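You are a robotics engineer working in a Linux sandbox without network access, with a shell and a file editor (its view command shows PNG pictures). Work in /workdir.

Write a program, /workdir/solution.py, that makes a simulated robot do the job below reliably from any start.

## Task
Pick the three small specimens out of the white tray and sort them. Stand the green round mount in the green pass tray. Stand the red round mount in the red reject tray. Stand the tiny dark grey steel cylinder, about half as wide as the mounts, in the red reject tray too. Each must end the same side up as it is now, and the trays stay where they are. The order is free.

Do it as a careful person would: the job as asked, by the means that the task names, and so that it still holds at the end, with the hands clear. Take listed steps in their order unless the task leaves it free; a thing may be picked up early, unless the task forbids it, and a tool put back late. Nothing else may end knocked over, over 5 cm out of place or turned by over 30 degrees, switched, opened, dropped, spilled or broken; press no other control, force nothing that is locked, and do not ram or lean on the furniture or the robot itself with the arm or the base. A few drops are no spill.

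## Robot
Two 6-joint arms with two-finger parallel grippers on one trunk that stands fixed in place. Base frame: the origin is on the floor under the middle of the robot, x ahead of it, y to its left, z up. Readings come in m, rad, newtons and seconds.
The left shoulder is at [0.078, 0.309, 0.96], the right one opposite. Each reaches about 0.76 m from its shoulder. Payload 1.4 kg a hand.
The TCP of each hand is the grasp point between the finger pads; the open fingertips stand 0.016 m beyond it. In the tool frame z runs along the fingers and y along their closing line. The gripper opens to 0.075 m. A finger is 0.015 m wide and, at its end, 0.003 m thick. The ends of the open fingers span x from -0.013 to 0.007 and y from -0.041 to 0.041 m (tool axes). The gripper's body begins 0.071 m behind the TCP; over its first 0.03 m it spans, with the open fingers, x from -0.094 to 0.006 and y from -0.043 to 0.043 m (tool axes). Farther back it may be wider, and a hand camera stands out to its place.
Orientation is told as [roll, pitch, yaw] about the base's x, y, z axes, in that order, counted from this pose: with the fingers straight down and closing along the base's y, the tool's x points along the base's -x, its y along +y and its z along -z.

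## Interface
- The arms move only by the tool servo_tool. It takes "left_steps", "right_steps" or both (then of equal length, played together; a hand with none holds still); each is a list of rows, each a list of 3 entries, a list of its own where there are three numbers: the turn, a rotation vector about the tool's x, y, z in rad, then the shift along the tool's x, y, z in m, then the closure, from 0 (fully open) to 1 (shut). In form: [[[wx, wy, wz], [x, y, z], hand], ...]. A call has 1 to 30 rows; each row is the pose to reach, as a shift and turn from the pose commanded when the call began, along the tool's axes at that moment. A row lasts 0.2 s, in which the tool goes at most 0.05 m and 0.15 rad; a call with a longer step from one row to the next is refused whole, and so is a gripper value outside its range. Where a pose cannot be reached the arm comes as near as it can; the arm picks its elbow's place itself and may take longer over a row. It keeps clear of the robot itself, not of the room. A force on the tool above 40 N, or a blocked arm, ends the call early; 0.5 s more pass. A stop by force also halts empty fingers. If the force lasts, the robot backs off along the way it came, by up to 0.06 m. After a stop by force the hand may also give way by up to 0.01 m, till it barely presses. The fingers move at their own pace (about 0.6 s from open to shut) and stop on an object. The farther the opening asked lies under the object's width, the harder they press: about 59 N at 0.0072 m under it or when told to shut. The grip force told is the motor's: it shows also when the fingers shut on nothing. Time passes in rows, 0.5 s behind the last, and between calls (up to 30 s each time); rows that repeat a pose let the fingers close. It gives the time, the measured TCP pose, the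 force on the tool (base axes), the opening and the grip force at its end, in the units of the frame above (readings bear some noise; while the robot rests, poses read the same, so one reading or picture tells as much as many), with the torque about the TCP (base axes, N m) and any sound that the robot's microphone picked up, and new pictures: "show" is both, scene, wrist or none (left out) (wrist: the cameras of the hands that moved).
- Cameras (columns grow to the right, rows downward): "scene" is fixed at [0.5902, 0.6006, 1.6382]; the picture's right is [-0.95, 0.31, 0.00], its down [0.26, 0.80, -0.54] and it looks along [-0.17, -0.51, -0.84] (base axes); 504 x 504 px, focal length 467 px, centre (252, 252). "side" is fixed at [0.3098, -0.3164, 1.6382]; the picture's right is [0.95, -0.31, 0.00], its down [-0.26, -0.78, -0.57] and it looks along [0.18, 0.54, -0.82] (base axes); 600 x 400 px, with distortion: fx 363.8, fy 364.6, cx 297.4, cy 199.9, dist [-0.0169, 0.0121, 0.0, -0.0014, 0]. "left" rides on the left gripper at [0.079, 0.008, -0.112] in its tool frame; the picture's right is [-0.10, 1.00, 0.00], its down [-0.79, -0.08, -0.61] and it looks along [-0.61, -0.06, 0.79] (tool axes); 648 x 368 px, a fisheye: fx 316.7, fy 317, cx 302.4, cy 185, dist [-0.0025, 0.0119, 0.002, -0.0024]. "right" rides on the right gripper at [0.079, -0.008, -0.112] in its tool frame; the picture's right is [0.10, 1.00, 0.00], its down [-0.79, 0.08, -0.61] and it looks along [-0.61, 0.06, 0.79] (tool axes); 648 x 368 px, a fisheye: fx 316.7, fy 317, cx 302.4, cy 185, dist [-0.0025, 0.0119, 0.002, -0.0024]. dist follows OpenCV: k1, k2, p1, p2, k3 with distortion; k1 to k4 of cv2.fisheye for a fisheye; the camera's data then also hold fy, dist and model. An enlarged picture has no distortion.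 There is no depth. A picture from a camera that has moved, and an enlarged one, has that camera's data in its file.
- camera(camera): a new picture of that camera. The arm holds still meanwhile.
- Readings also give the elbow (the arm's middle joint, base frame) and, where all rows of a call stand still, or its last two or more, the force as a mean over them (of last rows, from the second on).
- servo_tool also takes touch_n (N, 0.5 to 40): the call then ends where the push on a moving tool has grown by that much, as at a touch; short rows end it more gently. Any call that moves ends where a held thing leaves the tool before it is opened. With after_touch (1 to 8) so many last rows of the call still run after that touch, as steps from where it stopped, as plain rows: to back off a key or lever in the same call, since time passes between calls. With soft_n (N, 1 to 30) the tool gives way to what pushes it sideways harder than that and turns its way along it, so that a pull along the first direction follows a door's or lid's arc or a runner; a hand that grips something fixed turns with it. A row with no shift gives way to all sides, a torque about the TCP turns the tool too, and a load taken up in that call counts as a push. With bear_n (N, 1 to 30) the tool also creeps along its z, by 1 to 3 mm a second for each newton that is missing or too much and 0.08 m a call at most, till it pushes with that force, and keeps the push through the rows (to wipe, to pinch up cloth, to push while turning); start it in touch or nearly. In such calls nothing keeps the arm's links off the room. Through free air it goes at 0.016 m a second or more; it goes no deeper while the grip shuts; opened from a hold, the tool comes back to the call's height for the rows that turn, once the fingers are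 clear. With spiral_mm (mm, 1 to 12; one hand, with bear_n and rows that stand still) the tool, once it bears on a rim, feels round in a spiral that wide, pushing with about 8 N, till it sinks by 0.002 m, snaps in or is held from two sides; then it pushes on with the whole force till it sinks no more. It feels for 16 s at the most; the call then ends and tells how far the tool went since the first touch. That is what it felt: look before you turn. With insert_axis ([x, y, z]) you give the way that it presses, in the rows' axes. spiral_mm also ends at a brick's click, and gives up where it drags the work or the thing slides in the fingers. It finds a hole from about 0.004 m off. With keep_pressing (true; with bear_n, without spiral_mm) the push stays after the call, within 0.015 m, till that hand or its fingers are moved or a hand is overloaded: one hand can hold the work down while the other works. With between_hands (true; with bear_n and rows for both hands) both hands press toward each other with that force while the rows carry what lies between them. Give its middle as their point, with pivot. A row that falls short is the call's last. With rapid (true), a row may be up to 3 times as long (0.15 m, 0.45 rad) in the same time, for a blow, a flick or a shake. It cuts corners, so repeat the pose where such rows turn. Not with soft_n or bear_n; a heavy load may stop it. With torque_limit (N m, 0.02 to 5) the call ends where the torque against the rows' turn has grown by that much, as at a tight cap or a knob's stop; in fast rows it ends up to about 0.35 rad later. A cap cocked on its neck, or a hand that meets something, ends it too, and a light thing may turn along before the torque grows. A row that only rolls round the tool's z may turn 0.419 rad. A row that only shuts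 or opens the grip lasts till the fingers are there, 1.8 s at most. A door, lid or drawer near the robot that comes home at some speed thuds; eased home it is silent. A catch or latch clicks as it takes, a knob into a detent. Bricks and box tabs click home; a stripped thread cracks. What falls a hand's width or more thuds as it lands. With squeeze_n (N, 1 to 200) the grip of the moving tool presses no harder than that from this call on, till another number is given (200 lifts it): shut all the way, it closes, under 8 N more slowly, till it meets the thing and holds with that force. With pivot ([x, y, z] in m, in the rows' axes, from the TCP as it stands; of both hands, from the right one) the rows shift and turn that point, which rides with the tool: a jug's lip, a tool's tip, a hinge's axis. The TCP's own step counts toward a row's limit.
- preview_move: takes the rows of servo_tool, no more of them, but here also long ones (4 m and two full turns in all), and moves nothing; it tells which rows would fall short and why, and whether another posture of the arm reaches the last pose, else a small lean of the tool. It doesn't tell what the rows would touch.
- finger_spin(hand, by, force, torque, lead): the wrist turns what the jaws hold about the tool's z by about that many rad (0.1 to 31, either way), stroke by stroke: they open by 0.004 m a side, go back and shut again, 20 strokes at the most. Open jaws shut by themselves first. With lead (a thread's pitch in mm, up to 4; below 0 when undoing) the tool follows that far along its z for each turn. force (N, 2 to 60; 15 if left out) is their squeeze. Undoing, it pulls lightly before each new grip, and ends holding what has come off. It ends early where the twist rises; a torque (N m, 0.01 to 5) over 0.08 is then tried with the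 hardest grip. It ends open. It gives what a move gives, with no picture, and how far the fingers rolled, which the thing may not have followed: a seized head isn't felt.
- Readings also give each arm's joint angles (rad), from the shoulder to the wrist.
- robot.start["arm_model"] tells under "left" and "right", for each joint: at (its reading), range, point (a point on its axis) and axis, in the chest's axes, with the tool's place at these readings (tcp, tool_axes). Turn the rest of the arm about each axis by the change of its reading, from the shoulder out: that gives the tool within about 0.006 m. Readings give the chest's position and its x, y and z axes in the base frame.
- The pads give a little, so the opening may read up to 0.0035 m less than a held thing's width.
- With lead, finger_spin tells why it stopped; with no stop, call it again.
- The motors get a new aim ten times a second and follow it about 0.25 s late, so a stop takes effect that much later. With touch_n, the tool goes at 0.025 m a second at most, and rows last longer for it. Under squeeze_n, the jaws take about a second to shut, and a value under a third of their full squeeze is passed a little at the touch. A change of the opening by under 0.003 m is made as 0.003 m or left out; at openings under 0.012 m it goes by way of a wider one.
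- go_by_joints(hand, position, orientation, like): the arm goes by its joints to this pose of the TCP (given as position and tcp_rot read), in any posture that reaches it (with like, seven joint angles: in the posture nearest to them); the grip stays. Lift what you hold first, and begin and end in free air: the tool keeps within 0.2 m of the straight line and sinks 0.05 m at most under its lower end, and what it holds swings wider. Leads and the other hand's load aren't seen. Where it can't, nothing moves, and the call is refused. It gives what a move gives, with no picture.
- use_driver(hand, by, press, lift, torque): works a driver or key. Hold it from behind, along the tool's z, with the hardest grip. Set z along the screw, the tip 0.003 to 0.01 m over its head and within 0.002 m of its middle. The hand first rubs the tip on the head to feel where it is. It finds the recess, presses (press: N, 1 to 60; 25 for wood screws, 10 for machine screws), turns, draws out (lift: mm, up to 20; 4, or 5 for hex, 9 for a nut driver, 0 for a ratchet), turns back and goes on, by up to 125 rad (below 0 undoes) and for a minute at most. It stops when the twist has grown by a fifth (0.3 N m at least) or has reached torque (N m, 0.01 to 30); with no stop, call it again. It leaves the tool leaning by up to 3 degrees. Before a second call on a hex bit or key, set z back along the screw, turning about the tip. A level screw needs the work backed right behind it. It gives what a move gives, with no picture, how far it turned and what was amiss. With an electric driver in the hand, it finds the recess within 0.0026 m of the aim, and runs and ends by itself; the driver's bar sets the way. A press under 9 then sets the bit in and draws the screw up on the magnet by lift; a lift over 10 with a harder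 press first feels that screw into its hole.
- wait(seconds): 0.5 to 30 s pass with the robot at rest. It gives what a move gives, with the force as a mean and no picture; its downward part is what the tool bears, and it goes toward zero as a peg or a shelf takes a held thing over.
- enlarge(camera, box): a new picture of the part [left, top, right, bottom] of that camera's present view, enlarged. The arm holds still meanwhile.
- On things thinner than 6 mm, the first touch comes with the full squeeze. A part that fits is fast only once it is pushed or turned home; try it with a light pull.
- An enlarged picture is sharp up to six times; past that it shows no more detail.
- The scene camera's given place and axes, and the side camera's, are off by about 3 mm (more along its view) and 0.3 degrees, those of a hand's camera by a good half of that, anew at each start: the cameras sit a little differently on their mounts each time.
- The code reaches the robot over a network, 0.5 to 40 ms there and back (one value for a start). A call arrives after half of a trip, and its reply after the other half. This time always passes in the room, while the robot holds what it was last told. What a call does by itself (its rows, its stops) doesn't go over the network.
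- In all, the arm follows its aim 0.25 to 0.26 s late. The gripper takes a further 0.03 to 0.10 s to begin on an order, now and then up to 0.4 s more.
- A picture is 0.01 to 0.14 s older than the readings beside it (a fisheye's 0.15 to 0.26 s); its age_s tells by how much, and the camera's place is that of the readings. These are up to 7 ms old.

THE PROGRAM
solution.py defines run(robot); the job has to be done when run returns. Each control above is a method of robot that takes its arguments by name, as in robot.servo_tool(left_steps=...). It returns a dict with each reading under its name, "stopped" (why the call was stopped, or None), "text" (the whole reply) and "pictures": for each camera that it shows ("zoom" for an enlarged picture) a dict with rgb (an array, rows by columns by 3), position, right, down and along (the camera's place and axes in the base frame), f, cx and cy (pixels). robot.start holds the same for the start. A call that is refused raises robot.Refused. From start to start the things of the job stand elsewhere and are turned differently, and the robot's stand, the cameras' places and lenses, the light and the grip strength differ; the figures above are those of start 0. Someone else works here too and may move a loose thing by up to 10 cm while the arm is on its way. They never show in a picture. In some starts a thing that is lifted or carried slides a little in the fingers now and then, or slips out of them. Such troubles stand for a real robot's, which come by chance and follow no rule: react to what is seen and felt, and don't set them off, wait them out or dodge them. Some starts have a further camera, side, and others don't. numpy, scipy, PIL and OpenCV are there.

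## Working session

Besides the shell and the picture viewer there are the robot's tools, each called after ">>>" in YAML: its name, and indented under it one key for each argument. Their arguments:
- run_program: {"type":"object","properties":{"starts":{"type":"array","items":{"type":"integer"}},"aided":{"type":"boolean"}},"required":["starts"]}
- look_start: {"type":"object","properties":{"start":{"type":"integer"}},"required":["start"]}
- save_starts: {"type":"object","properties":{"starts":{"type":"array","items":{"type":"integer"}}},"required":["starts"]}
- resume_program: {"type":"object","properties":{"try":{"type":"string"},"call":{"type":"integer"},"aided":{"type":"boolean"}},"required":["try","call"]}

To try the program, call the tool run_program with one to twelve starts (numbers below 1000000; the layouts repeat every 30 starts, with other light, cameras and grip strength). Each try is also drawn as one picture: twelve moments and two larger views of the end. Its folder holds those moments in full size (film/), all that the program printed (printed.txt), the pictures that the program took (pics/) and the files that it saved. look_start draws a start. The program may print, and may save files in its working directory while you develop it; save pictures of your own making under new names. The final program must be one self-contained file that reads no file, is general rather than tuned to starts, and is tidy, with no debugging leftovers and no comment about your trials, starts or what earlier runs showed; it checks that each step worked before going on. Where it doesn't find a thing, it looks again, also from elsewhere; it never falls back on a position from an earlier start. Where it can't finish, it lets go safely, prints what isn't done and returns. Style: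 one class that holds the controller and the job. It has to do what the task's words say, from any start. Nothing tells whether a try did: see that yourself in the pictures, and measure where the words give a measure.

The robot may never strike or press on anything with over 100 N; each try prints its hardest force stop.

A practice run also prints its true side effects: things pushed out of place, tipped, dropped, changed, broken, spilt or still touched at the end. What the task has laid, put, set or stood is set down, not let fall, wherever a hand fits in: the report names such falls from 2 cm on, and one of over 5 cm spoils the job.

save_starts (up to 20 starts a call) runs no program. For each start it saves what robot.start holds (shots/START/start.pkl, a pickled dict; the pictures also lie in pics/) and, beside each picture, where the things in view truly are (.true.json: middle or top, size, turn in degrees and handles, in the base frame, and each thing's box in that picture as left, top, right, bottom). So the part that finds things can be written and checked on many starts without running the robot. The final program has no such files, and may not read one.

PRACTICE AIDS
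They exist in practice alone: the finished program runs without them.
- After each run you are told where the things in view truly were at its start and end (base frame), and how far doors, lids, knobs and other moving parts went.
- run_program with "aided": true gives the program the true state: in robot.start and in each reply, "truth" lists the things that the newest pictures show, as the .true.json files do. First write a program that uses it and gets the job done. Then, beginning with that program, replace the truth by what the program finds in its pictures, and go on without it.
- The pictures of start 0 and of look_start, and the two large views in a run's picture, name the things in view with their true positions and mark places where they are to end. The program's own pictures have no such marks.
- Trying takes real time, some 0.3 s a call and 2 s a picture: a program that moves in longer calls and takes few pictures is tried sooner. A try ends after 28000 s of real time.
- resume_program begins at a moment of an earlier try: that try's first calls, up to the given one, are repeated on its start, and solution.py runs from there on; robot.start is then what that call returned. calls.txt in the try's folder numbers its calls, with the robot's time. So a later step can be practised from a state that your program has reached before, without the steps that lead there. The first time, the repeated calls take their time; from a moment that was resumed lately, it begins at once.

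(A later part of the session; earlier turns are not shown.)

```bash
cd /workdir/dev; ls; cat build.sh; wc -l p*.py; ls ../runs
```

```text
a.png
b.png
brief.py
build.sh
common.py
explore_base.py
hooks.py
kin.py
mk.py
p1_head.py
p2_geom.py
p3_vis.py
p4_ctl.py
pics.py
rep.py
replay.py
scene0.png
scene1.png
scene2.png
scene3.png
show.py
t1.py
t10.py
t11.py
t12.py
t13.py
t14.py
t15.py
t16.py
t17.py
t18.py
t19.py
t2.py
t20.py
t21.py
t22.py
t23.py
t24.py
t25.py
t26.py
t27.py
t28.py
t29.py
t3.py
t30.py
t31.py
t32.py
t33.py
t4.py
t5.py
t6.py
t7.py
t8.py
t9.py
vis0.py
x_drop.py
x_scene.py
x_slip.py
#!/bin/bash
cd /workdir/dev
if [ "$1" = final ]; then cat p[0-9]_*.py > ../solution.py; else cat p[0-9]_*.py hooks.py $1 > ../solution.py; fi
python3 -m py_compile ../solution.py; rm -rf ../__pycache__
   73 p1_head.py
  145 p2_geom.py
  325 p3_vis.py
  764 p4_ctl.py
    9 pics.py
 1316 total
002_start6
003_start6
004_start6
005_start0
005_start10
005_start13
005_start2
005_start5
006_start0
007_start0
007_start1
007_start2
007_start3
007_start4
007_start5
008_start1
008_start2
008_start3
008_start5
009_start1
009_start5
009_start6
009_start7
009_start8
009_start9
010_start10
010_start11
010_start12
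010_start13
010_start14
010_start15
010_start16
010_start17
010_start18
010_start19
011_start42
011_start43
011_start46
011_start48
011_start49
012_start31
012_start33
012_start35
012_start47
013_start39
013_start42
013_start43
014_start38
014_start44
014_start46
014_start48
014_start49
015_start32
015_start34
015_start61
015_start65
015_start68
015_start77
```

```bash
cd /workdir/dev; cat p1_head.py p2_geom.py
```

```text
"""Sort three specimens from the white tray into the pass tray and the reject tray.

The trays stand close in front of tall instruments, so the hands lean forward and keep their
bulk on the robot's side.  The fixed cameras give the overview.  The hand cameras measure how
each hand truly stands to a tray, and steer every grasp and every set-down.
"""
import itertools
from types import SimpleNamespace

import cv2
import numpy as np
from scipy.ndimage import map_coordinates
from scipy.spatial.transform import Rotation

# The workplace, in m.  A shape is length, width, height and corner radius.
BENCH_Z = 0.80
TRAY_FLOOR = 0.004
TRAY_WALL = 0.004
LABEL_LENGTH = 0.09
CHAMFER = 0.0012
WORK_AREA = ((0.28, -0.70), (0.72, 0.70))
TRAYS = {
    "white tray": ("white", (0.170, 0.120, 0.014, 0.008)),
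    "red tray": ("red", (0.140, 0.110, 0.022, 0.008)),
    "green tray": ("green", (0.140, 0.110, 0.022, 0.008)),
}
SPECIMENS = {  # in the order of work, which leaves room to pass the green mount from arm to arm
    "steel cylinder": ("grey", (0.016, 0.016, 0.010, 0.008), "red tray"),
    "green mount": ("dark green", (0.030, 0.030, 0.020, 0.015), "green tray"),
    "red mount": ("red", (0.030, 0.030, 0.020, 0.015), "red tray"),
}

# The hand, in its tool frame.  The y of a finger counts outward from its pad.
FULL_GAP = 0.075
NIP = np.array([0.006, 0.0, 0.016])  # the fingers' lowest corner when the hand leans
FINGERTIP = np.array([
    (0.0053, 0.0, -0.001), (0.006, 0.0, 0.0147), (0.0047, 0.0, 0.016), (-0.0058, 0.0, 0.016),
    (-0.021, 0.0, -0.001), (0.0053, 0.0058, -0.001), (0.006, 0.0026, 0.0147),
    (0.0047, 0.0026, 0.016), (-0.0058, 0.0026, 0.016), (-0.021, 0.0058, -0.001)])
FINGER = np.vstack([FINGERTIP, [(0.006, 0.0042, 0.007), (0.006, 0.012, -0.012), (0.006, 0.019, -0.025)],
                    np.linspace((-0.029, 0.008, -0.007), (-0.086, 0.02, -0.063), 8)])
BULK = np.array([(-0.094, 0.05, -0.065), (0.099, 0.03, -0.097), (0.099, 0.0, -0.097), (0.05, 0.05, -0.07)])
WRIST = np.array([-0.044, 0.0, -0.1665])
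WRIST_MOTOR = (0.095, 0.033)  # length from the wrist, and radius
WRIST_LINK = 0.074
EASY_STRETCH = 0.470
MOST_STRETCH = 0.512
FULL_STRETCH = 0.532

# How the work is done.  Heights are those of the nip.
LEANS = np.radians([40, 46, 25])
BACK_LEAN = np.radians(-28)
HAND_YAWS = np.radians(sorted(range(-90, 91, 15), key=abs))
BACK_YAWS = np.radians([-150, -135, -120, -105, -90, 90, 105, 120, 135, 150])
TRAY_YAWS = np.radians(np.arange(0, 180, 7.5))
FINGER_ROOMS = (0.007, 0.004)
SQUEEZE_N = 30
PARKING = np.array([0.28, 0.45, 0.96])
LOOK_BACK = 0.095
LOOK_Z = BENCH_Z + 0.085
HOVER_Z = BENCH_Z + 0.044
SECOND_LOOK = 0.012  # above the place of the grasp
CARRY_Z = BENCH_Z + 0.035  # of a carried specimen's foot
LEAST_SAG = 0.010
RISING_LAG = 0.0035  # toward the shoulder
RELAY_COST = 0.15
TRIES = 6
MOST_STEPS = 50
LEAST_QUALITY = 0.56  # of a specimen's match with a picture
SURE_QUALITY = 0.73

UP = np.array([0.0, 0.0, 1.0])
TOPS = [UP] + [np.array([np.cos(yaw), np.sin(yaw), 0.0]) for yaw in np.radians(np.arange(0, 180, 15))]


# ---------------------------------------------------------------------------------- geometry

def turn(vector):
    """Rotation matrix of a rotation vector."""
    return cv2.Rodrigues(np.array(vector, float))[0]


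def turn_vector(matrix):
    """Rotation vector of a rotation matrix."""
    return Rotation.from_matrix(matrix).as_rotvec()


def tool_axes(roll, pitch, yaw):
    """The tool's axes, as columns, for an orientation as the robot tells it."""
    return Rotation.from_euler("xyz", [roll, pitch, yaw]).as_matrix() @ np.diag([-1.0, 1.0, -1.0])


def footprint(shape, grow=0.0):
    """Points round a rounded rectangle that is grown by a margin."""
    length, width, _, radius = shape
    points = []
    for quarter, signs in enumerate([(1, 1), (-1, 1), (-1, -1), (1, -1)]):
        angles = (np.linspace(0, 1, 9) + quarter) * np.pi / 2
        centre = np.multiply(signs, [length / 2 - radius, width / 2 - radius])
        points.append(centre + (radius + grow) * np.c_[np.cos(angles), np.sin(angles)])
    return np.vstack(points)


def along(path, lengths, shares):
    """Points at the given shares of a path whose pieces have the given lengths."""
    run = np.r_[0, np.cumsum(lengths)]
    return np.stack([np.interp(shares * run[-1], run, column) for column in path.T], axis=1)


def grid(area, step):
    """Points on the bench that cover an area, given by its two corners."""
    xs, ys = (np.arange(low, high + step / 2, step) for low, high in zip(*area))
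    return np.stack(np.meshgrid(xs, ys, [BENCH_Z]), axis=-1).reshape(-1, 3)


def make_thing(name, z):
    """A tray or specimen that stands at a height; its place is still to be found."""
    colour, shape = (TRAYS.get(name) or SPECIMENS[name])[:2]
    return SimpleNamespace(name=name, colour=colour, shape=shape, foot=z * UP, yaw=0.0, top=UP)


def posed(specimen, top):
    """A specimen at rest, whose top side faces up, down or sideways, whichever is nearest to a direction."""
    shape = SPECIMENS[specimen.name][1]
    if abs(top[2]) > 0.7:
        return changed(specimen, top=np.sign(top[2]) * UP, yaw=0.0, shape=shape)
    yaw = np.arctan2(top[1], top[0])
    return changed(specimen, top=turn(yaw * UP)[:, 0], yaw=yaw, shape=(shape[2], shape[0], shape[0], CHAMFER))


def lies(specimen):
    """Whether a specimen rests on its round side."""
    return abs(specimen.top[2]) < 0.7


def stands_right(specimen):
    """Whether a specimen has the same side up as at the start."""
    return specimen.top[2] > 0.7


def wrongness(top):
    """About how often a specimen has to be handled till its top side is up; a hand can raise the side it faces."""
    return 0.0 if top[2] > 0.7 else 2.5 if top[2] < -0.7 else 1.5 + 0.5 * top[0]


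def middle(thing):
    return thing.foot + thing.shape[2] / 2 * UP


def solid(thing):
    """Corner points of a thing's convex hull in the base frame, as far as they show; its edges are rounded."""
    shape = (TRAYS.get(thing.name) or SPECIMENS[thing.name])[1]
    half = shape[2] / 2
    if thing.name in TRAYS:
        layers = [(-half, 0.0035), (0.001 - half, 0.001), (0.0035 - half, 0),
                  (half - 0.0018, 0), (half - 0.0005, 0.0005), (half, 0.0018)]
    else:
        layers = [(half, CHAMFER), (half - CHAMFER, 0), (CHAMFER - half, 0)] + [(-half, CHAMFER)] * int(lies(thing))
    points = np.vstack([np.insert(footprint(shape, -inset), 2, z, axis=1) for z, inset in layers])
    return points @ (turn(np.cross(UP, thing.top) * np.pi / 2) @ turn(thing.yaw * UP)).T + middle(thing)


def in_own_frame(thing, points):
    """Points as told from a thing's foot, along its length, width and height."""
    return (np.asarray(points) - thing.foot) @ turn(thing.yaw * UP)


def outside(thing, points):
    """Level distance of points from a thing's outline; below zero inside it."""
    length, width, _, radius = thing.shape
    excess = np.abs(in_own_frame(thing, points)[..., :2]) - [length / 2 - radius, width / 2 - radius]
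    return np.linalg.norm(np.maximum(excess, 0), axis=-1) + np.minimum(excess.max(axis=-1), 0) - radius


def changed(record, **fields):
    """A copy of a record with some fields replaced."""
    return SimpleNamespace(**{**vars(record), **fields})


def both_sides(outline, gap=0.0):
    """Points of both sides of the hand in the tool frame, from those of one."""
    return [(outline + [0, gap / 2, 0]) * [1, side, 1] for side in (1, -1)]


def arm_frames(chain, angles):
    """TCP, tool axes, and each joint's point and axis, at the given joint angles."""
    rotation, shift = chain.chest_axes, chain.chest
    points, axes = [], []
    for point, axis, change in zip(chain.points, chain.axes, angles - chain.at):
        step = turn(axis * change)
        shift = shift + rotation @ (point - step @ point)
        rotation = rotation @ step
        points.append(rotation @ point + shift)
        axes.append(rotation @ axis)
    return rotation @ chain.tcp + shift, rotation @ chain.tool, np.array(points), np.array(axes)


def arm_posture(chain, position, axes):
    """Joint angles that bring the tool to a pose, or None."""
    angles = chain.at.copy()
    for _ in range(30):
        tcp, tool, points, joint_axes = arm_frames(chain, angles)
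        error = np.r_[position - tcp, 0.2 * turn_vector(axes @ tool.T)]
        if np.linalg.norm(error) < 3e-4:
            return angles
        slopes = np.c_[np.cross(joint_axes, tcp - points), 0.2 * joint_axes].T
        step = np.linalg.solve(slopes.T @ slopes + 1e-4 * np.eye(len(angles)), slopes.T @ error)
        step *= min(1.0, 0.4 / np.abs(step).max())
        angles = np.clip(angles + step, *chain.limits.T)
    return None


def arm_stretch(shoulder, position, axes):
    """Distance from the shoulder to the forearm's end when the tool has a pose."""
    wrist = position + axes @ WRIST - shoulder
    across = np.array([-wrist[1], wrist[0], 0]) / np.hypot(*wrist[:2])
    back = across * (across @ axes[:, 2]) - axes[:, 2]
    return np.linalg.norm(wrist + WRIST_LINK * back / np.linalg.norm(back))
```

```bash
cd /workdir/dev; cat p3_vis.py
```

```text
# ------------------------------------------------------------------------------------ vision

def make_view(picture):
    """A picture with its camera's data, in the form that the functions below take."""
    return SimpleNamespace(
        rgb=picture["rgb"].astype(np.float32),
        eye=np.array(picture["position"], float),
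        axes=np.stack([picture[key] for key in ("right", "down", "along")], axis=1),
        focal=np.array([picture["f"], picture.get("fy", picture["f"])]),
        centre=np.array([picture["cx"], picture["cy"]]) - 0.5,
        model=picture.get("model"),
        dist=picture.get("dist"))


def project(view, points):
    """Pixel (column, row) of each point; NaN where the lens cannot see it."""
    local = (np.asarray(points) - view.eye) @ view.axes
    across = np.linalg.norm(local[..., :2], axis=-1, keepdims=True) + 1e-12
    angle = np.arctan2(across, local[..., 2:])
    angle = np.where(angle < (1.0 if view.model == "radial" else 1.4), angle, np.nan)
    if view.model == "fisheye":
        radius = angle * np.polyval([*view.dist[::-1], 1.0], angle ** 2)
        flat = local[..., :2] / across * radius
    else:
        flat = local[..., :2] / across * np.tan(angle)
    if view.model == "radial":
        k1, k2, p1, p2, k3 = view.dist
        r2 = np.sum(flat ** 2, axis=-1, keepdims=True)
        gain = np.polyval([k3, k2, k1, 1.0], r2) + 2 * flat @ np.array([[p2], [p1]])
        flat = flat * gain + r2 * [p2, p1]
    return view.centre + view.focal * flat


def sample(image, pixels):
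    """Values of a one-channel image at pixels; NaN outside the image."""
    pixels = np.nan_to_num(pixels, nan=-9.0)
    return map_coordinates(image, [pixels[..., 1], pixels[..., 0]], order=1, cval=np.nan)


def likeness(view, colour):
    """How much each pixel looks like a colour; a clear edge is a step of one or more."""
    red, green, blue = np.moveaxis(cv2.GaussianBlur(view.rgb, (0, 0), 0.7), -1, 0)
    total = red + green + blue + 30
    if colour == "red":
        return np.clip((red - np.maximum(green, blue)) / total / 0.15, 0, 2.0)
    if colour == "green":
        return np.clip((green - np.maximum(red, blue)) / total / 0.08, 0, 3.0)
    if colour == "dark green":
        return np.clip((2 * green - red - blue) / total / 0.08, 0, 3.0)
    low = np.minimum(np.minimum(red, green), blue)
    high = np.maximum(np.maximum(red, green), blue)
    if colour == "white":
        return np.log(low + 15) / 0.5
    return -np.log(high + 15) / 0.3 - np.clip((high - low) / total - 0.08, 0, 0.15) / 0.03


def layers_of(view, colour):
    """A picture's three channels, on a scale that does not depend on the light, and its likeness to a colour."""
    return [*np.moveaxis(np.log(cv2.GaussianBlur(view.rgb, (0, 0), 0.7) + 15), -1, 0), likeness(view, colour)]


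def read_layers(layers, pixels):
    """Colours and likeness at pixels."""
    values = np.stack([sample(layer, pixels) for layer in layers], axis=-1)
    return values[..., :3], values[..., 3]


def blanked(view, corners):
    """A view with a convex solid taken out."""
    rgb = view.rgb.copy()
    cv2.fillConvexPoly(rgb, cv2.convexHull(np.int32(np.nan_to_num(project(view, corners)))), (np.nan,) * 3)
    return changed(view, rgb=rgb)


def frame_box(view, points):
    """The square part of a view that holds some points, as left, top, right, bottom."""
    pixels = project(view, points)
    low, high = np.nanmin(pixels, axis=0), np.nanmax(pixels, axis=0)
    size = np.array(view.rgb.shape[1::-1])
    width = int(min((high - low).max() + 4, size.min()))
    corner = np.clip((low + high - width) / 2, 0, size - width).astype(int)
    return [*corner.tolist(), *(corner + width).tolist()]


def search(view, like, thing, area, yaws):
    """The pose within an area at which a thing's outline stands out best, and its score.

    The picture is laid onto the planes of the thing's foot and top.  Where both show the thing
    lies its footprint, whatever the angle of view.
    """
    width, height = thing.shape[1:3]
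    step = max(width / 36, 0.001)
    band = max(width / 24, 0.002)
    pad = int((np.hypot(*thing.shape[:2]) / 2 + band) / step) + 1
    low, high = np.array(area)
    counts = ((high - low) / step).astype(int) + 1
    xs, ys = (low[i] + step * np.arange(-pad, counts[i] + pad) for i in range(2))
    plane = np.stack(np.meshgrid(xs, ys, [thing.foot[2]], indexing="ij"), axis=-1)[:, :, 0]
    plan = np.minimum(*(sample(like, project(view, plane + z * UP)) for z in (0, height)))

    rings = [np.vstack([path, path[:1]]) for path in (footprint(thing.shape, grow) for grow in (-band, band))]
    lengths = np.linalg.norm(np.diff(rings[1], axis=0), axis=1)
    rings = [along(path, lengths, np.arange(32) / 32) for path in rings]
    best = (-np.inf, None)
    for yaw in yaws:
        inner, outer = (np.rint(path @ turn(yaw * UP)[:2, :2].T / step).astype(int) + pad for path in rings)
        score = np.zeros(counts, np.float32)
        for (i, j), (k, m) in zip(inner, outer):
            contrast = (plan[i:i + counts[0], j:j + counts[1]] - plan[k:k + counts[0], m:m + counts[1]])
            score += np.nan_to_num(np.clip(contrast, -0.5, 1.0))
        cell = np.unravel_index(score.argmax(), score.shape)
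        if score[cell] / len(inner) > best[0]:
            foot = np.r_[low + step * np.array(cell), thing.foot[2]]
            best = (score[cell] / len(inner), changed(thing, foot=foot, yaw=yaw))
    return best


def ring(specimen, degrees, share, level):
    """Points round a specimen's axis, at a share of its radius; level runs from -1 to 1 between its faces."""
    diameter, _, thickness, _ = SPECIMENS[specimen.name][1]
    angles = np.radians(degrees)
    return np.c_[share * diameter * np.cos(angles), share * diameter * np.sin(angles),
                 np.full(len(angles), level * thickness)] / 2


def facing_frames(view, specimen, middles):
    """A specimen's axes, as rows, at each of some places: toward the eye, across, and out of the face in view."""
    toward = view.eye - middles
    axis = np.copysign(1, toward @ specimen.top)[:, None] * specimen.top
    across = np.cross(axis, toward)
    across /= np.linalg.norm(across, axis=1, keepdims=True)
    return np.stack([np.cross(across, axis), across, axis], axis=1)


def specimen_scores(view, layers, specimen, feet, in_sight):
    """How well a view shows a specimen that rests at each of some places, and how well a mark on its face."""
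    middles = feet + specimen.shape[2] / 2 * UP
    frames = facing_frames(view, specimen, middles)
    edge = 1 - CHAMFER / SPECIMENS[specimen.name][1][2]

    def read(points):
        return read_layers(layers, project(view, middles[:, None] + points @ frames))

    outline = np.vstack([ring(specimen, range(120, 241, 30), 1, edge), ring(specimen, range(-60, 61, 30), 1, -edge),
                         *(ring(specimen, [-90, 90], 1, level) for level in (-0.6, 0, 0.6))])
    (core, core_like), (inner, _), (outer, _), (around, _) = (read(scale * outline) for scale in (0.84, 0.94, 1.06, 1.16))
    edges = np.tanh(np.linalg.norm(core - around, axis=-1) / 0.5) + np.tanh(np.linalg.norm(inner - outer, axis=-1) / 0.3)
    flank, flank_like = read(np.vstack([ring(specimen, [-50, 0, 50], 1, level) for level in (0.2, 0.5)]))
    face, face_like = read(np.vstack([ring(specimen, range(0, 360, 40), share, 1) for share in (0.15, 0.4)]))
    if specimen.colour == "grey":
        own = (around.max(axis=-1) - core.max(axis=-1)) / 0.4
        own[:, :5] = 2 - np.ptp(core[:, :5], axis=-1) / 0.3
        mark = (face.min(axis=-1).mean(axis=1) - flank.max(axis=-1).mean(axis=1)) / 0.5
    else:
        own = np.minimum(core_like, flank_like.mean(axis=1, keepdims=True))
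        mark = 2 - 2 * np.quantile(face_like, 0.25, axis=1) / np.maximum(flank_like.mean(axis=1), 0.1)
    seen = in_sight(middles[:, None] + outline @ frames)
    body = np.sum(seen * np.nan_to_num(edges / 2 * np.clip(own, 0, 1)), axis=1) / np.maximum(seen.sum(axis=1), 11)
    return body, np.nan_to_num(np.clip(mark, 0, 1))


def metal_side(view, layers, specimen):
    """Which way a specimen's bare metal face looks; a mount's other face is lettered, the cylinder's is dark."""
    frame = facing_frames(view, specimen, middle(specimen)[None])[0]
    points = np.vstack([ring(specimen, range(0, 360, 20), share, 1) for share in (0.1, 0.2, 0.3, 0.4)])
    lightness = np.min(layers[:3], axis=0)
    low, high = np.quantile(sample(lightness, project(view, middle(specimen) + points @ frame)), [0.15, 0.85])
    bare = low > np.nanquantile(lightness, 0.98) - 1.05 if specimen.colour == "grey" else high - low < 0.45
    return frame[2] if bare else -frame[2]


def silhouette(view, corners, count):
    """Points spread over the silhouette of a convex solid, their pixels and outward normals."""
    rays = corners - view.eye
    rays /= np.linalg.norm(rays, axis=1, keepdims=True)
    ahead = rays.mean(axis=0)
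    across = np.linalg.svd(ahead[None])[2][1:]
    flat = 1000 * (rays @ across.T) / (rays @ ahead)[:, None]
    order = cv2.convexHull(flat.astype(np.float32), returnPoints=False)[:, 0]
    order = np.r_[order, order[0]]
    lengths = np.linalg.norm(np.diff(rays[order], axis=0), axis=1)
    shares = (np.arange(count) + 0.5) / count
    points = along(corners[order], lengths, shares)
    pixels = project(view, points)
    tangents = project(view, along(corners[order], lengths, shares + 1e-3)) - pixels
    normals = tangents[:, ::-1] * [1, -1] / (np.linalg.norm(tangents, axis=1, keepdims=True) + 1e-12)
    facing = np.nansum((pixels - project(view, corners.mean(axis=0))) * normals)
    return points, pixels, normals * np.sign(facing)


def find_edges(view, like, pixels, normals, reach, sharp):
    """Offset of the nearby edge along each normal; NaN where there is none.

    The edge is where the likeness falls most, or, if sharp, where the colour changes most.
    """
    offsets = np.arange(-reach - 1.5, reach + 1.75, 0.5)
    lines = pixels[:, None] + offsets[:, None] * normals[:, None]
    profile = sample(like, lines)
    fall = profile[:, :-6] - profile[:, 6:]
    slope = profile[:, 2:-4] - profile[:, 4:-2] + 0.2 * fall
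    if sharp:
        smooth = cv2.GaussianBlur(view.rgb, (0, 0), 0.7)
        colours = np.stack([sample(smooth[..., channel], lines) for channel in range(3)], axis=-1)
        slope = np.linalg.norm(colours[:, 2:-4] - colours[:, 4:-2], axis=-1)
    slope = np.nan_to_num(np.where(fall > 0.1, slope, 0))
    rows = np.arange(len(pixels))
    peak = np.clip(slope.argmax(axis=1), 1, slope.shape[1] - 2)
    before, top, after = (slope[rows, peak + shift] for shift in (-1, 0, 1))
    between = np.clip(0.5 * (before - after) / np.minimum(before - 2 * top + after, -1e-9), -1, 1)
    return np.where(fall[rows, peak] > 0.25, offsets[peak + 3] + 0.5 * between, np.nan)


def fit(view, like, solids, pivot, spread, reach, usable):
    """Move convex solids as one body until their silhouettes lie on the picture's edges.

    spread holds the expected size of the turn about the pivot and of the shift (six numbers),
    reach the farthest edge to look for, in pixels, and usable tells which points count.  Returns
    the turn, the shift and the share of the silhouette in view that the picture confirms.
    """
    def moved(state, points):
        return (points - pivot) @ turn(state[:3]).T + pivot + state[3:]

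    state = np.zeros(6)
    stiffness = np.asarray(spread, float) ** -2
    for radius in [*np.geomspace(max(reach, 3), 3, 8), 2.5, 2.5, 2]:
        parts = [silhouette(view, moved(state, corners), 120) for corners in solids]
        points, pixels, normals = (np.vstack(column) for column in zip(*parts))
        points = (points - pivot - state[3:]) @ turn(state[:3]) + pivot
        chosen = usable(points)
        points, pixels, normals = points[chosen], pixels[chosen], normals[chosen]
        if len(points) < 12:
            return np.eye(3), np.zeros(3), 0.0
        offsets = find_edges(view, like, pixels, normals, radius, sharp=radius < 3)
        found = np.isfinite(offsets)
        shown = np.isfinite(sample(like, pixels + 4 * normals) + sample(like, pixels - 4 * normals))
        if found.sum() < 12:
            return np.eye(3), np.zeros(3), 0.0
        points, normals = points[found], normals[found]
        edges = pixels[found] + offsets[found, None] * normals

        def misses(trial):
            return np.nan_to_num(np.sum((project(view, moved(trial, points)) - edges) * normals, axis=1))

        for _ in range(3):
            miss = misses(state)
            slopes = np.stack([(misses(state + step) - miss) / 1e-6 for step in 1e-6 * np.eye(6)], axis=1)
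            # An edge inside the silhouette may be that of something in front; it counts for less.
            weights = 0.25 / (1 + (np.where(miss > 0, 4, 2) * miss / radius) ** 2)
            state -= np.linalg.solve(slopes.T @ (weights[:, None] * slopes) + np.diag(stiffness),
                                     slopes.T @ (weights * miss) + stiffness * state)
    confirmed = np.abs(misses(state)) < max(1.5, 0.0004 / pixel_size(view, pivot))
    return turn(state[:3]), state[3:], confirmed.sum() / max(shown.sum(), 0.65 * len(shown))


def sharpen(view, layers, specimen, usable, spread):
    """Shift a specimen to where its outline follows a picture's edges best; returns that share and the specimen.

    spread is the doubt of the height at which it rests.  The underside of a lying specimen mirrors
    the ground, so it does not count.
    """
    ahead = (specimen.foot - view.eye) / np.linalg.norm(specimen.foot - view.eye)
    frame = np.vstack([np.linalg.svd(ahead[None])[2][1:], 4 * ahead])
    steps = np.array(list(itertools.product(range(-4, 5), range(-4, 5), range(-6, 7)))) @ frame
    ticks, height = np.arange(-20, 21), specimen.foot[2]
    for size in max(specimen.shape) * np.array([0.04, 0.012]):
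        tick = max(0.5 * size / pixel_size(view, specimen.foot), 0.4)
        points, pixels, normals = silhouette(view, solid(specimen), 48)
        colours, like = read_layers(layers, pixels[:, None] + tick * ticks[:, None] * normals[:, None])
        strength = np.linalg.norm(colours[:, 4:] - colours[:, :-4], axis=-1) + 0.4 * np.clip(like[:, :-4] - like[:, 4:], -1, 1)
        counts = usable(points) & ((points[:, 2] > specimen.foot[2] + specimen.shape[2] / 4) | (not lies(specimen)))
        strength = np.nan_to_num(strength) * counts[:, None]
        strength /= np.maximum(strength.max(axis=1, keepdims=True), 0.2)
        offsets = np.sum((project(view, points + size * steps[:, None]) - pixels) * normals, axis=-1) / tick
        shares = sum(np.interp(offset, ticks[2:-2], line, 0, 0) for offset, line in zip(np.nan_to_num(offsets.T), strength))
        shares = shares / max(counts.sum(), 32) - 0.015 * ((specimen.foot[2] + size * steps[:, 2] - height) / spread) ** 2
        specimen = changed(specimen, foot=specimen.foot + size * steps[shares.argmax()])
    return shares.max(), specimen


def pixel_size(view, point):
    """Metres that a pixel covers at a point."""
    return np.linalg.norm(point - view.eye) / view.focal[0]


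def settle(view, tray):
    """A tray that is roughly found, fitted to a picture."""
    rotation, shift, _ = fit(view, likeness(view, tray.colour), [solid(tray)], tray.foot,
                             [1e-4, 1e-4, 0.3, 0.05, 0.05, 0.003], 0.008 / pixel_size(view, tray.foot), off_label(tray))
    return changed(tray, foot=tray.foot + shift, yaw=tray.yaw + turn_vector(rotation)[2])


def off_label(tray):
    """The test for points of a tray's outline that no label can cover."""
    def usable(points):
        local = in_own_frame(tray, points)
        return (np.abs(local[:, 0]) > LABEL_LENGTH / 2) | (local[:, 2] > tray.shape[2] / 2)
    return usable


def level_by_tray(view, tray, pivot, doubt):
    """Find a tray in front of a hand whose tilt about a pivot is in doubt by some angle.

    Returns the share of the outline that is confirmed, the turn of the view that makes the tray
    level, and the tray as the turned view shows it.
    """
    like = likeness(view, tray.colour)
    area = (pivot[:2] - [0.06, 0.2], pivot[:2] + [0.26, 0.2])
    tilts = np.linspace(-doubt, doubt, 5 if doubt > 0.06 else 3)
    guesses = []
    for roll, pitch, rise in itertools.product(tilts, tilts, (-doubt / 8, 0, doubt / 8)):
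        tilt = turn([roll, pitch, 0])
        tilted = changed(view, eye=pivot + tilt @ (view.eye - pivot), axes=tilt @ view.axes)
        score, guess = search(tilted, like, changed(tray, foot=(BENCH_Z + rise) * UP), area, TRAY_YAWS)
        guesses.append((score, guess, tilt, tilted))
    fits = []
    for _, guess, tilt, tilted in sorted(guesses, key=lambda entry: -entry[0])[:6]:
        rotation, shift, share = fit(tilted, like, [solid(guess)], pivot, [doubt, doubt, 0.2, 0.03, 0.03, doubt / 6],
                                     20, off_label(guess))
        level = Rotation.align_vectors([UP], [rotation @ UP])[0].as_matrix()
        foot = pivot + level @ (rotation @ (guess.foot - pivot) + shift)
        if abs(foot[2] - BENCH_Z) < 0.3 * doubt and np.linalg.norm(turn_vector(level @ tilt)) < 2.2 * doubt:
            fits.append((share, level @ tilt, changed(tray, foot=foot, yaw=guess.yaw + turn_vector(level @ rotation)[2])))
    return max(fits, key=lambda entry: entry[0], default=(0.0, None, None))
```

```bash
cd /workdir/dev; sed -n 1,390p p4_ctl.py
```

```text
# ----------------------------------------------------------------------------------- the job

class SpecimenSorter:
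    """Finds the trays and specimens, and carries each specimen to its tray.

    Poses in this class are true ones.  Each hand keeps the turn and the shift (hand.twist,
    hand.offset) that lead from its readings to its true pose.  A step that does not work out
    raises RuntimeError; the hands are then freed, and the specimen is looked for anew.
    """

    def __init__(self, robot):
        self.robot = robot
        self.reading = robot.start
        self.fixed_cameras = [name for name in ("scene", "side") if name in robot.start["pictures"]]
        self.hands = [self.make_hand(side) for side in ("left", "right")]
        self.things = {}
        self.last_seen = {}
        self.metal_up = {}
        self.upset = set()  # specimens that may have tipped over
        self.lane_x = np.inf
        self.back_x = np.inf

    def make_hand(self, side):
        model = self.reading["arm_model"][side]
        live = [i for i, axis in enumerate(model["axis"]) if np.any(axis)]
        at, limits, points, axes = (np.array(model[key], float)[live] for key in ("at", "range", "point", "axis"))
        chain = SimpleNamespace(
            at=at, limits=limits, points=points, axes=axes / np.linalg.norm(axes, axis=1, keepdims=True),
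            tcp=np.array(model["tcp"]), tool=np.array(model["tool_axes"]).T,
            chest=np.array(self.reading["chest position"]), chest_axes=np.array(self.reading["chest axes"]).T)
        hand = SimpleNamespace(
            side=side, chain=chain, shoulder=chain.chest + chain.chest_axes @ np.r_[points[0, :2], points[1, 2]],
            motor_side=-np.sign(axes[4] @ chain.tool[:, 0]),
            camera=self.in_tool_frame(make_view(self.reading["pictures"][side]), side), camera_shift=None,
            twist=np.eye(3), offset=np.zeros(3), measured=False,
            gap=FULL_GAP, sag=LEAST_SAG, parked=False, load=None, grip=None)
        hand.aim, hand.aim_axes = self.read_pose(hand)
        return hand

    def other(self, hand):
        return self.hands[hand is self.hands[0]]

    # ---- moving

    def read_pose(self, hand):
        """TCP and tool axes as the robot reads them."""
        return np.array(self.reading[hand.side + "_position"]), tool_axes(*self.reading[hand.side + "_tcp_rot"])

    def true_pose(self, hand):
        """Nip and tool axes as they truly are."""
        position, axes = self.read_pose(hand)
        axes = hand.twist @ axes
        return position + hand.offset + axes @ NIP, axes

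    @staticmethod
    def as_read(hand, nip, axes):
        """What the robot reads when a hand truly has this nip and these axes."""
        return nip - axes @ NIP - hand.offset, hand.twist.T @ axes

    def miss(self, hand, nip):
        """The way from where the nip is to where it should be."""
        return nip - self.true_pose(hand)[0]

    def lead(self, hand):
        """How far the command lies below the hand."""
        return self.read_pose(hand)[0][2] - hand.aim[2]

    def send(self, hand, shift, axes=None, speed=0.05, pause=1, **options):
        """Shift a hand's command straight and smoothly, and turn it to axes of the readings' frame."""
        axes = hand.aim_axes if axes is None else axes
        if shift.any() and arm_stretch(hand.shoulder, hand.aim + shift, axes) > FULL_STRETCH:
            raise RuntimeError(f"the {hand.side} arm is too short")
        spin = turn_vector(axes @ hand.aim_axes.T)
        rows = int(np.ceil(max(np.linalg.norm(shift) / (0.2 * speed), np.linalg.norm(spin) / 0.08, 1)))
        shares = np.arange(1, rows + 1) / rows
        shares = np.r_[shares - 0.5 * np.sin(2 * np.pi * shares) / (2 * np.pi), np.ones(pause)]
        closure = float(np.clip(1 - hand.gap / FULL_GAP, 0, 1))
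        reached = 0.0
        for part in np.array_split(shares, len(shares) // 30 + 1):
            steps = [[(hand.aim_axes.T @ spin * share).tolist(), (hand.aim_axes.T @ shift * share).tolist(), closure]
                     for share in part - reached]
            self.reading = self.robot.servo_tool(**{hand.side + "_steps": steps}, **options)
            if self.reading["stopped"]:
                hand.aim, hand.aim_axes = self.read_pose(hand)
                raise RuntimeError(f"the {hand.side} hand was stopped ({self.reading['stopped']})")
            hand.aim = hand.aim + shift * (part[-1] - reached)
            hand.aim_axes = turn(spin * (part[-1] - reached)) @ hand.aim_axes
            reached = part[-1]
            if hand.load and not self.holds(hand):
                raise RuntimeError(f"the {hand.load.name} has left the fingers")

    def move(self, hand, nip, axes, tolerance):
        """Go straight to a pose, aiming high by the arm's sag, and make up for what is left."""
        position, read_axes = self.as_read(hand, nip, axes)
        if arm_posture(hand.chain, position, read_axes) is None:
            raise RuntimeError(f"the {hand.side} hand cannot reach {np.round(nip, 3)}")
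        hand.parked = False
        self.send(hand, position + hand.sag * UP - hand.aim, read_axes, 0.08 if hand.load else 0.15)
        for _ in range(2):
            miss = self.miss(hand, nip)
            miss[2] = max(miss[2], 0) + min(miss[2] + 0.008, 0)
            if np.linalg.norm(miss) > tolerance:
                self.send(hand, 0.8 * miss)

    def rise(self, hand, z):
        """Go straight up to a height, note how far the arm sags under its command, and end a backward lean."""
        position = self.read_pose(hand)[0]
        outward = (position - hand.shoulder)[:2]
        above = position[:2] + RISING_LAG * outward / np.linalg.norm(outward)
        for _ in range(4):
            lacking = z - self.true_pose(hand)[0][2]
            if lacking > 0.003:
                self.send(hand, np.r_[above - hand.aim[:2], lacking])
                hand.sag = max(-self.lead(hand), LEAST_SAG)
        nip, axes = self.true_pose(hand)
        if axes[2, 0] > 0.25:
            self.move(hand, nip, tool_axes(0, -LEANS.max(), 0), 0.01)

    def lower(self, hand, nip, beyond=0.0):
        """Come down onto a place, or beyond it, in ever shorter steps; an empty hand steers on the way.

        Returns whether something stopped the hand; it then rests there without pressing.
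        """
        free_lead = np.inf
        for _ in range(20):
            step = self.miss(hand, nip)
            height = -step[2]
            if height + beyond < 0.001:
                break
            step[:2] *= 0 if hand.load or height < 0.004 else 0.8
            step[2] = -min(max(0.6 * height, 0.003), height + beyond)
            self.send(hand, step, speed=0.04)
            follows = height + self.miss(hand, nip)[2] > -0.5 * step[2]
            free_lead = self.lead(hand) if follows else min(free_lead, self.lead(hand))
            pressed = self.lead(hand) - max(free_lead, 0)
            if pressed > (np.clip(0.002 + height, 0.002, 0.012) if hand.load else 0.012):
                self.send(hand, pressed * UP)
                return True
        return False

    def travel(self, hand, nip, axes, tolerance=0.005):
        """Go to a pose along the lane of the trays, with the other hand out of the way."""
        self.park(self.other(hand))
        self.rise(hand, min(nip[2], HOVER_Z))
        start, start_axes = self.true_pose(hand)
        if abs(start[1] - nip[1]) > 0.06:
            for end, end_axes in ((start, start_axes), (nip, axes)):
                if end[0] > self.lane_x + 0.01:
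                    self.move(hand, np.array([self.lane_x, end[1], max(end[2], nip[2])]), end_axes, 0.012)
        self.move(hand, nip, axes, tolerance)

    def park(self, hand):
        """Take a hand back to its own side."""
        if hand.parked:
            return
        self.rise(hand, HOVER_Z)
        nip = self.true_pose(hand)[0]
        if nip[2] < LOOK_Z - 0.01:
            self.send(hand, np.array([-LOOK_BACK / 2, 0, LOOK_Z - nip[2]]), speed=0.15)
        self.move(hand, PARKING * [1, np.sign(hand.shoulder[1]), 1], tool_axes(0, -LEANS[0], 0), 0.03)
        hand.parked = True

    def set_gap(self, hand, gap):
        """Open or shut the fingers, and give them time."""
        if gap != hand.gap:
            hand.gap = gap
            self.send(hand, np.zeros(3), pause=5 if gap == 0 else 3, squeeze_n=SQUEEZE_N)

    # ---- seeing

    def picture(self, camera, box=None):
        """A new view from a camera, or an enlarged one of a box in it."""
        if box is None:
            return make_view(self.robot.camera(camera=camera)["pictures"][camera])
        return make_view(self.robot.enlarge(camera=camera, box=box)["pictures"]["zoom"])

    def fixed_picture(self, camera, area):
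        """A fixed camera's view, enlarged about an area of the bench."""
        corners = np.array(list(itertools.product(*zip(*area), (BENCH_Z, BENCH_Z + 0.03))))
        return self.picture(camera, frame_box(make_view(self.robot.start["pictures"][camera]), corners))

    def in_tool_frame(self, view, side):
        """A hand camera's view with its place told in the tool frame."""
        axes = tool_axes(*self.reading[side + "_tcp_rot"])
        return changed(view, eye=axes.T @ (view.eye - self.reading[side + "_position"]), axes=axes.T @ view.axes)

    def in_base_frame(self, hand, view):
        """A view told in the tool frame, put at its true place."""
        nip, axes = self.true_pose(hand)
        shift = np.zeros(3) if hand.camera_shift is None else hand.camera_shift
        return changed(view, eye=nip + axes @ (view.eye + shift - NIP), axes=axes @ view.axes)

    def hand_picture(self, hand, points=None):
        """A view from a hand, told in the tool frame; enlarged about points of that frame, if given."""
        box = None if points is None else frame_box(hand.camera, points)
        return self.in_tool_frame(self.picture(hand.side, box), hand.side)

    def check_camera(self, hand):
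        """Measure on the fingertips how the hand's camera sits off its nominal place."""
        self.set_gap(hand, 0.06)
        tips = both_sides(FINGERTIP, self.reading[hand.side + "_finger_gap"])
        view = self.hand_picture(hand, np.vstack(tips) * [1, 1.3, 1.5])
        _, shift, share = fit(view, likeness(view, "grey"), tips, np.zeros(3), [1e-5] * 3 + [0.003] * 3,
                              0.005 / pixel_size(view, NIP), lambda points: points[:, 2] > 0.001)
        if share > 0.6 and np.linalg.norm(shift) < 0.01:
            hand.camera_shift = -shift

    def register(self, hand, picture, name):
        """Find a tray in a hand's picture, and learn from it how the hand truly stands.

        The tray lies level on the bench, which gives the hand's tilt and height.  If it is about
        where it was, it gives the rest of the hand's pose too; otherwise it has been moved.
        """
        pivot = self.read_pose(hand)[0] + hand.offset
        doubt = np.radians(3 if hand.measured else 6)
        view = self.in_base_frame(hand, picture)
        if hand.load:
            view = blanked(view, self.true_pose(hand)[0] + 1.3 * (solid(hand.load) - hand.load.foot - hand.grip.lift * UP))
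        share, level, tray = level_by_tray(view, make_thing(name, BENCH_Z), pivot, doubt)
        if share < 0.55:
            return False
        known = self.things.get(name, tray)
        swing = turn(((known.yaw - tray.yaw + np.pi / 2) % np.pi - np.pi / 2) * UP)
        shift = known.foot - pivot - swing @ (tray.foot - pivot)
        if np.linalg.norm(turn_vector(swing)) > 2.3 * doubt or np.linalg.norm(shift[:2]) > 0.45 * doubt:
            known, swing, shift = tray, np.eye(3), np.zeros(3)
        shift[2] = BENCH_Z - tray.foot[2]
        self.things[name] = changed(known, foot=np.r_[known.foot[:2], BENCH_Z])
        hand.twist, hand.offset, hand.measured = swing @ level @ hand.twist, hand.offset + shift, True
        return True

    def trays(self):
        return [self.things[name] for name in TRAYS if name in self.things]

    def tray_under(self, point):
        """The tray that a point is over, or None."""
        return next((tray for tray in self.trays() if outside(tray, point) < 0), None)

    def ground(self, points):
        """The places of points on what lies under them."""
        points = np.array(points, float)
        points[..., 2] = BENCH_Z + TRAY_FLOOR * np.any([outside(tray, points) < 0 for tray in self.trays()], axis=0)
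        return points

    def in_sight(self, eye, points, name, rise=0.0):
        """Which points of a specimen no wall or other specimen hides, if all stands higher by rise."""
        rays = eye - points
        seen = np.ones(points.shape[:-1], bool)
        for thing in self.things.values():
            to_top = np.maximum(thing.foot[2] + thing.shape[2] + rise + 0.001 - points[..., 2], 0) / rays[..., 2]
            if thing.name in TRAYS:
                at_rim = outside(thing, points + rays * to_top[..., None])
                seen &= (to_top == 0) | np.where(outside(thing, points) < 0, at_rim < -TRAY_WALL, at_rim > 0)
            elif thing.name != name:
                to_axis = np.sum((thing.foot - points)[..., :2] * rays[..., :2], axis=-1) / np.sum(rays[..., :2] ** 2, axis=-1)
                seen &= outside(thing, points + rays * np.clip(to_axis, 0, to_top)[..., None]) > 0
        return seen

    def spot(self, view, name, area, tops=(UP,), rises=(0.0,)):
        """A specimen in an area of a view, or None; tops are the poses, rises the heights to allow for."""
        specimen = make_thing(name, BENCH_Z)
        layers = layers_of(view, specimen.colour)
        step = specimen.shape[0] / 12
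        feet = self.ground(grid(area, step))
        free = (np.abs(feet[:, 0] - self.lane_x - 0.002) < 0.073) | (feet[:, 2] > BENCH_Z)
        for thing in self.things.values():
            if thing.name in SPECIMENS and thing.name != name and specimen.colour == "grey":
                free &= outside(thing, feet) > 0.003
        if not free.any():
            return None
        mark_weight = 0.4 * np.allclose(tops, UP)

        def best(guess, feet, rise):
            body, mark = specimen_scores(view, layers, guess, feet + rise * UP,
                                         lambda points: self.in_sight(view.eye, points, name, rise))
            scores = body * (1 - mark_weight + mark_weight * mark)
            return scores.max(), feet[scores.argmax()], rise

        fits = []
        for guess in (posed(specimen, top) for top in tops):
            _, foot, rise = max((best(guess, feet[free], rise) for rise in rises), key=lambda entry: entry[0])
            score, foot, rise = best(guess, self.ground(grid((foot[:2] - step, foot[:2] + step), step / 3)), rise)
            starts = [foot + rise * UP]
            if name in self.things and outside(self.things[name], foot) < 0:
                starts.append(self.things[name].foot)
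            for start in starts:
                share, fitted = sharpen(view, layers, changed(guess, foot=start),
                                        lambda points: self.in_sight(view.eye, points, name), max(0.0015, *rises))
                fits.append(changed(fitted, quality=(score + share) / 2))
        specimen = max(fits, key=lambda each: each.quality)
        return changed(specimen, metal=metal_side(view, layers, specimen)) if specimen.quality > LEAST_QUALITY else None

    def oriented(self, specimen):
        """A spotted specimen with its top side told by its metal face, if it is known where that one was."""
        if specimen.name not in self.metal_up:
            return specimen
        return posed(specimen, specimen.metal if self.metal_up[specimen.name] else -specimen.metal)

    def note(self, specimen):
        """Remember where a specimen rests."""
        self.things[specimen.name] = self.last_seen[specimen.name] = changed(specimen, foot=self.ground(specimen.foot))

    def spot_again(self, view, name, rises=(0.0,)):
        """A specimen about where and how it is known to rest, as a view shows it, or None."""
        known = self.things[name]
        return self.spot(view, name, (known.foot[:2] - 0.02, known.foot[:2] + 0.02), [known.top], rises)

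    def take_stock(self, view, area, names):
        """Look for some specimens in an area of a view; returns the names of those seen."""
        seen = []
        for name in sorted(names, key=lambda name: SPECIMENS[name][0] == "grey"):
            specimen = name not in self.upset and self.spot(view, name, area)
            if name in self.things and not (specimen and specimen.quality > SURE_QUALITY):
                specimen = self.spot_again(view, name)
            if specimen:
                self.note(specimen)
                seen.append(name)
        return seen

    def can_see(self, hand, nip, axes, specimen):
        """Whether a hand's camera has a clear view of a specimen from a pose."""
        return self.in_sight(nip + axes @ (hand.camera.eye - NIP), middle(specimen)[None], specimen.name)[0]

    def close_look(self, hand, name):
        """A specimen under the hand as an enlarged picture shows it, or None; and the way of the look."""
        known = self.things[name]
        nip, axes = self.true_pose(hand)
        region = known.foot + np.array(list(itertools.product((-0.03, 0.03), (-0.035, 0.035), (0, 0.02))))
        view = self.in_base_frame(hand, self.hand_picture(hand, (region - nip) @ axes + NIP))
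        specimen = self.spot_again(view, name, np.linspace(-0.009, 0.009, 7))
        return specimen, (known.foot - view.eye) / np.linalg.norm(known.foot - view.eye)

    def measure(self, hand, name, range_trust):
        """Correct a specimen's place, and the hand's height, by a close look."""
        specimen, ray = self.close_look(hand, name)
        known = self.things.pop(name)
        if specimen is None:
            raise RuntimeError(f"the {name} is not where it was")
        specimen.foot = specimen.foot - (1 - range_trust) * ray * (ray @ (specimen.foot - known.foot))
        if name not in self.upset:
            self.metal_up.setdefault(name, specimen.metal @ specimen.top > 0)
        elif not lies(specimen):
            specimen = self.oriented(specimen)
        if stands_right(specimen):
            self.upset.discard(name)
        self.note(specimen)
        hand.offset = hand.offset + self.things[name].foot - specimen.foot

    def lookout(self, hand, point):
        """The nip and axes from which a hand looks at a point of the bench, or None."""
        for yaw in HAND_YAWS[np.abs(HAND_YAWS) < 1.0]:
            nip = np.r_[point[:2], LOOK_Z] - LOOK_BACK * turn(yaw * UP)[:, 0]
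            axes = tool_axes(0, -LEANS[0], yaw)
            if np.isfinite(self.strain(hand, nip, axes)) and self.can_work(hand, nip, axes):
                return nip, axes
        return None

    def look_at(self, hand, tray, y):
        """Look at a tray from in front of it, as near to some y as need be; returns the view."""
        places = [tray.foot, np.r_[tray.foot[0], np.clip(y, tray.foot[1] - 0.08, tray.foot[1] + 0.08)]]
        pose = self.lookout(hand, places[0]) or self.lookout(hand, places[1])
        if pose is None:
            raise RuntimeError(f"the {hand.side} hand cannot look at the {tray.name}")
        self.travel(hand, *pose, 0.015)
        if hand.camera_shift is None:
            self.check_camera(hand)
        picture = self.hand_picture(hand)
        if not self.register(hand, picture, tray.name):
            del self.things[tray.name]
            raise RuntimeError(f"the {tray.name} is not where it was")
        return self.in_base_frame(hand, picture)

    def around(self, point, reach):
        """The stretch of the bench's lane within some reach of a point."""
        return (np.array([min(self.lane_x, point[0]) - 0.075, point[1] - reach]),
                np.array([max(self.lane_x, point[0]) + 0.075, point[1] + reach]))

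    # ---- finding

    def survey(self, name):
        """Look for a tray with the fixed cameras; the white one is known by a mount in it."""
        found = []
        for camera in self.fixed_cameras:
            view = self.picture(camera)
            tray = make_thing(name, BENCH_Z)
            for _ in range(3 if name == "white tray" else 1):
                score, guess = search(view, likeness(view, tray.colour), tray, WORK_AREA, TRAY_YAWS)
                if score < 0.45:
```

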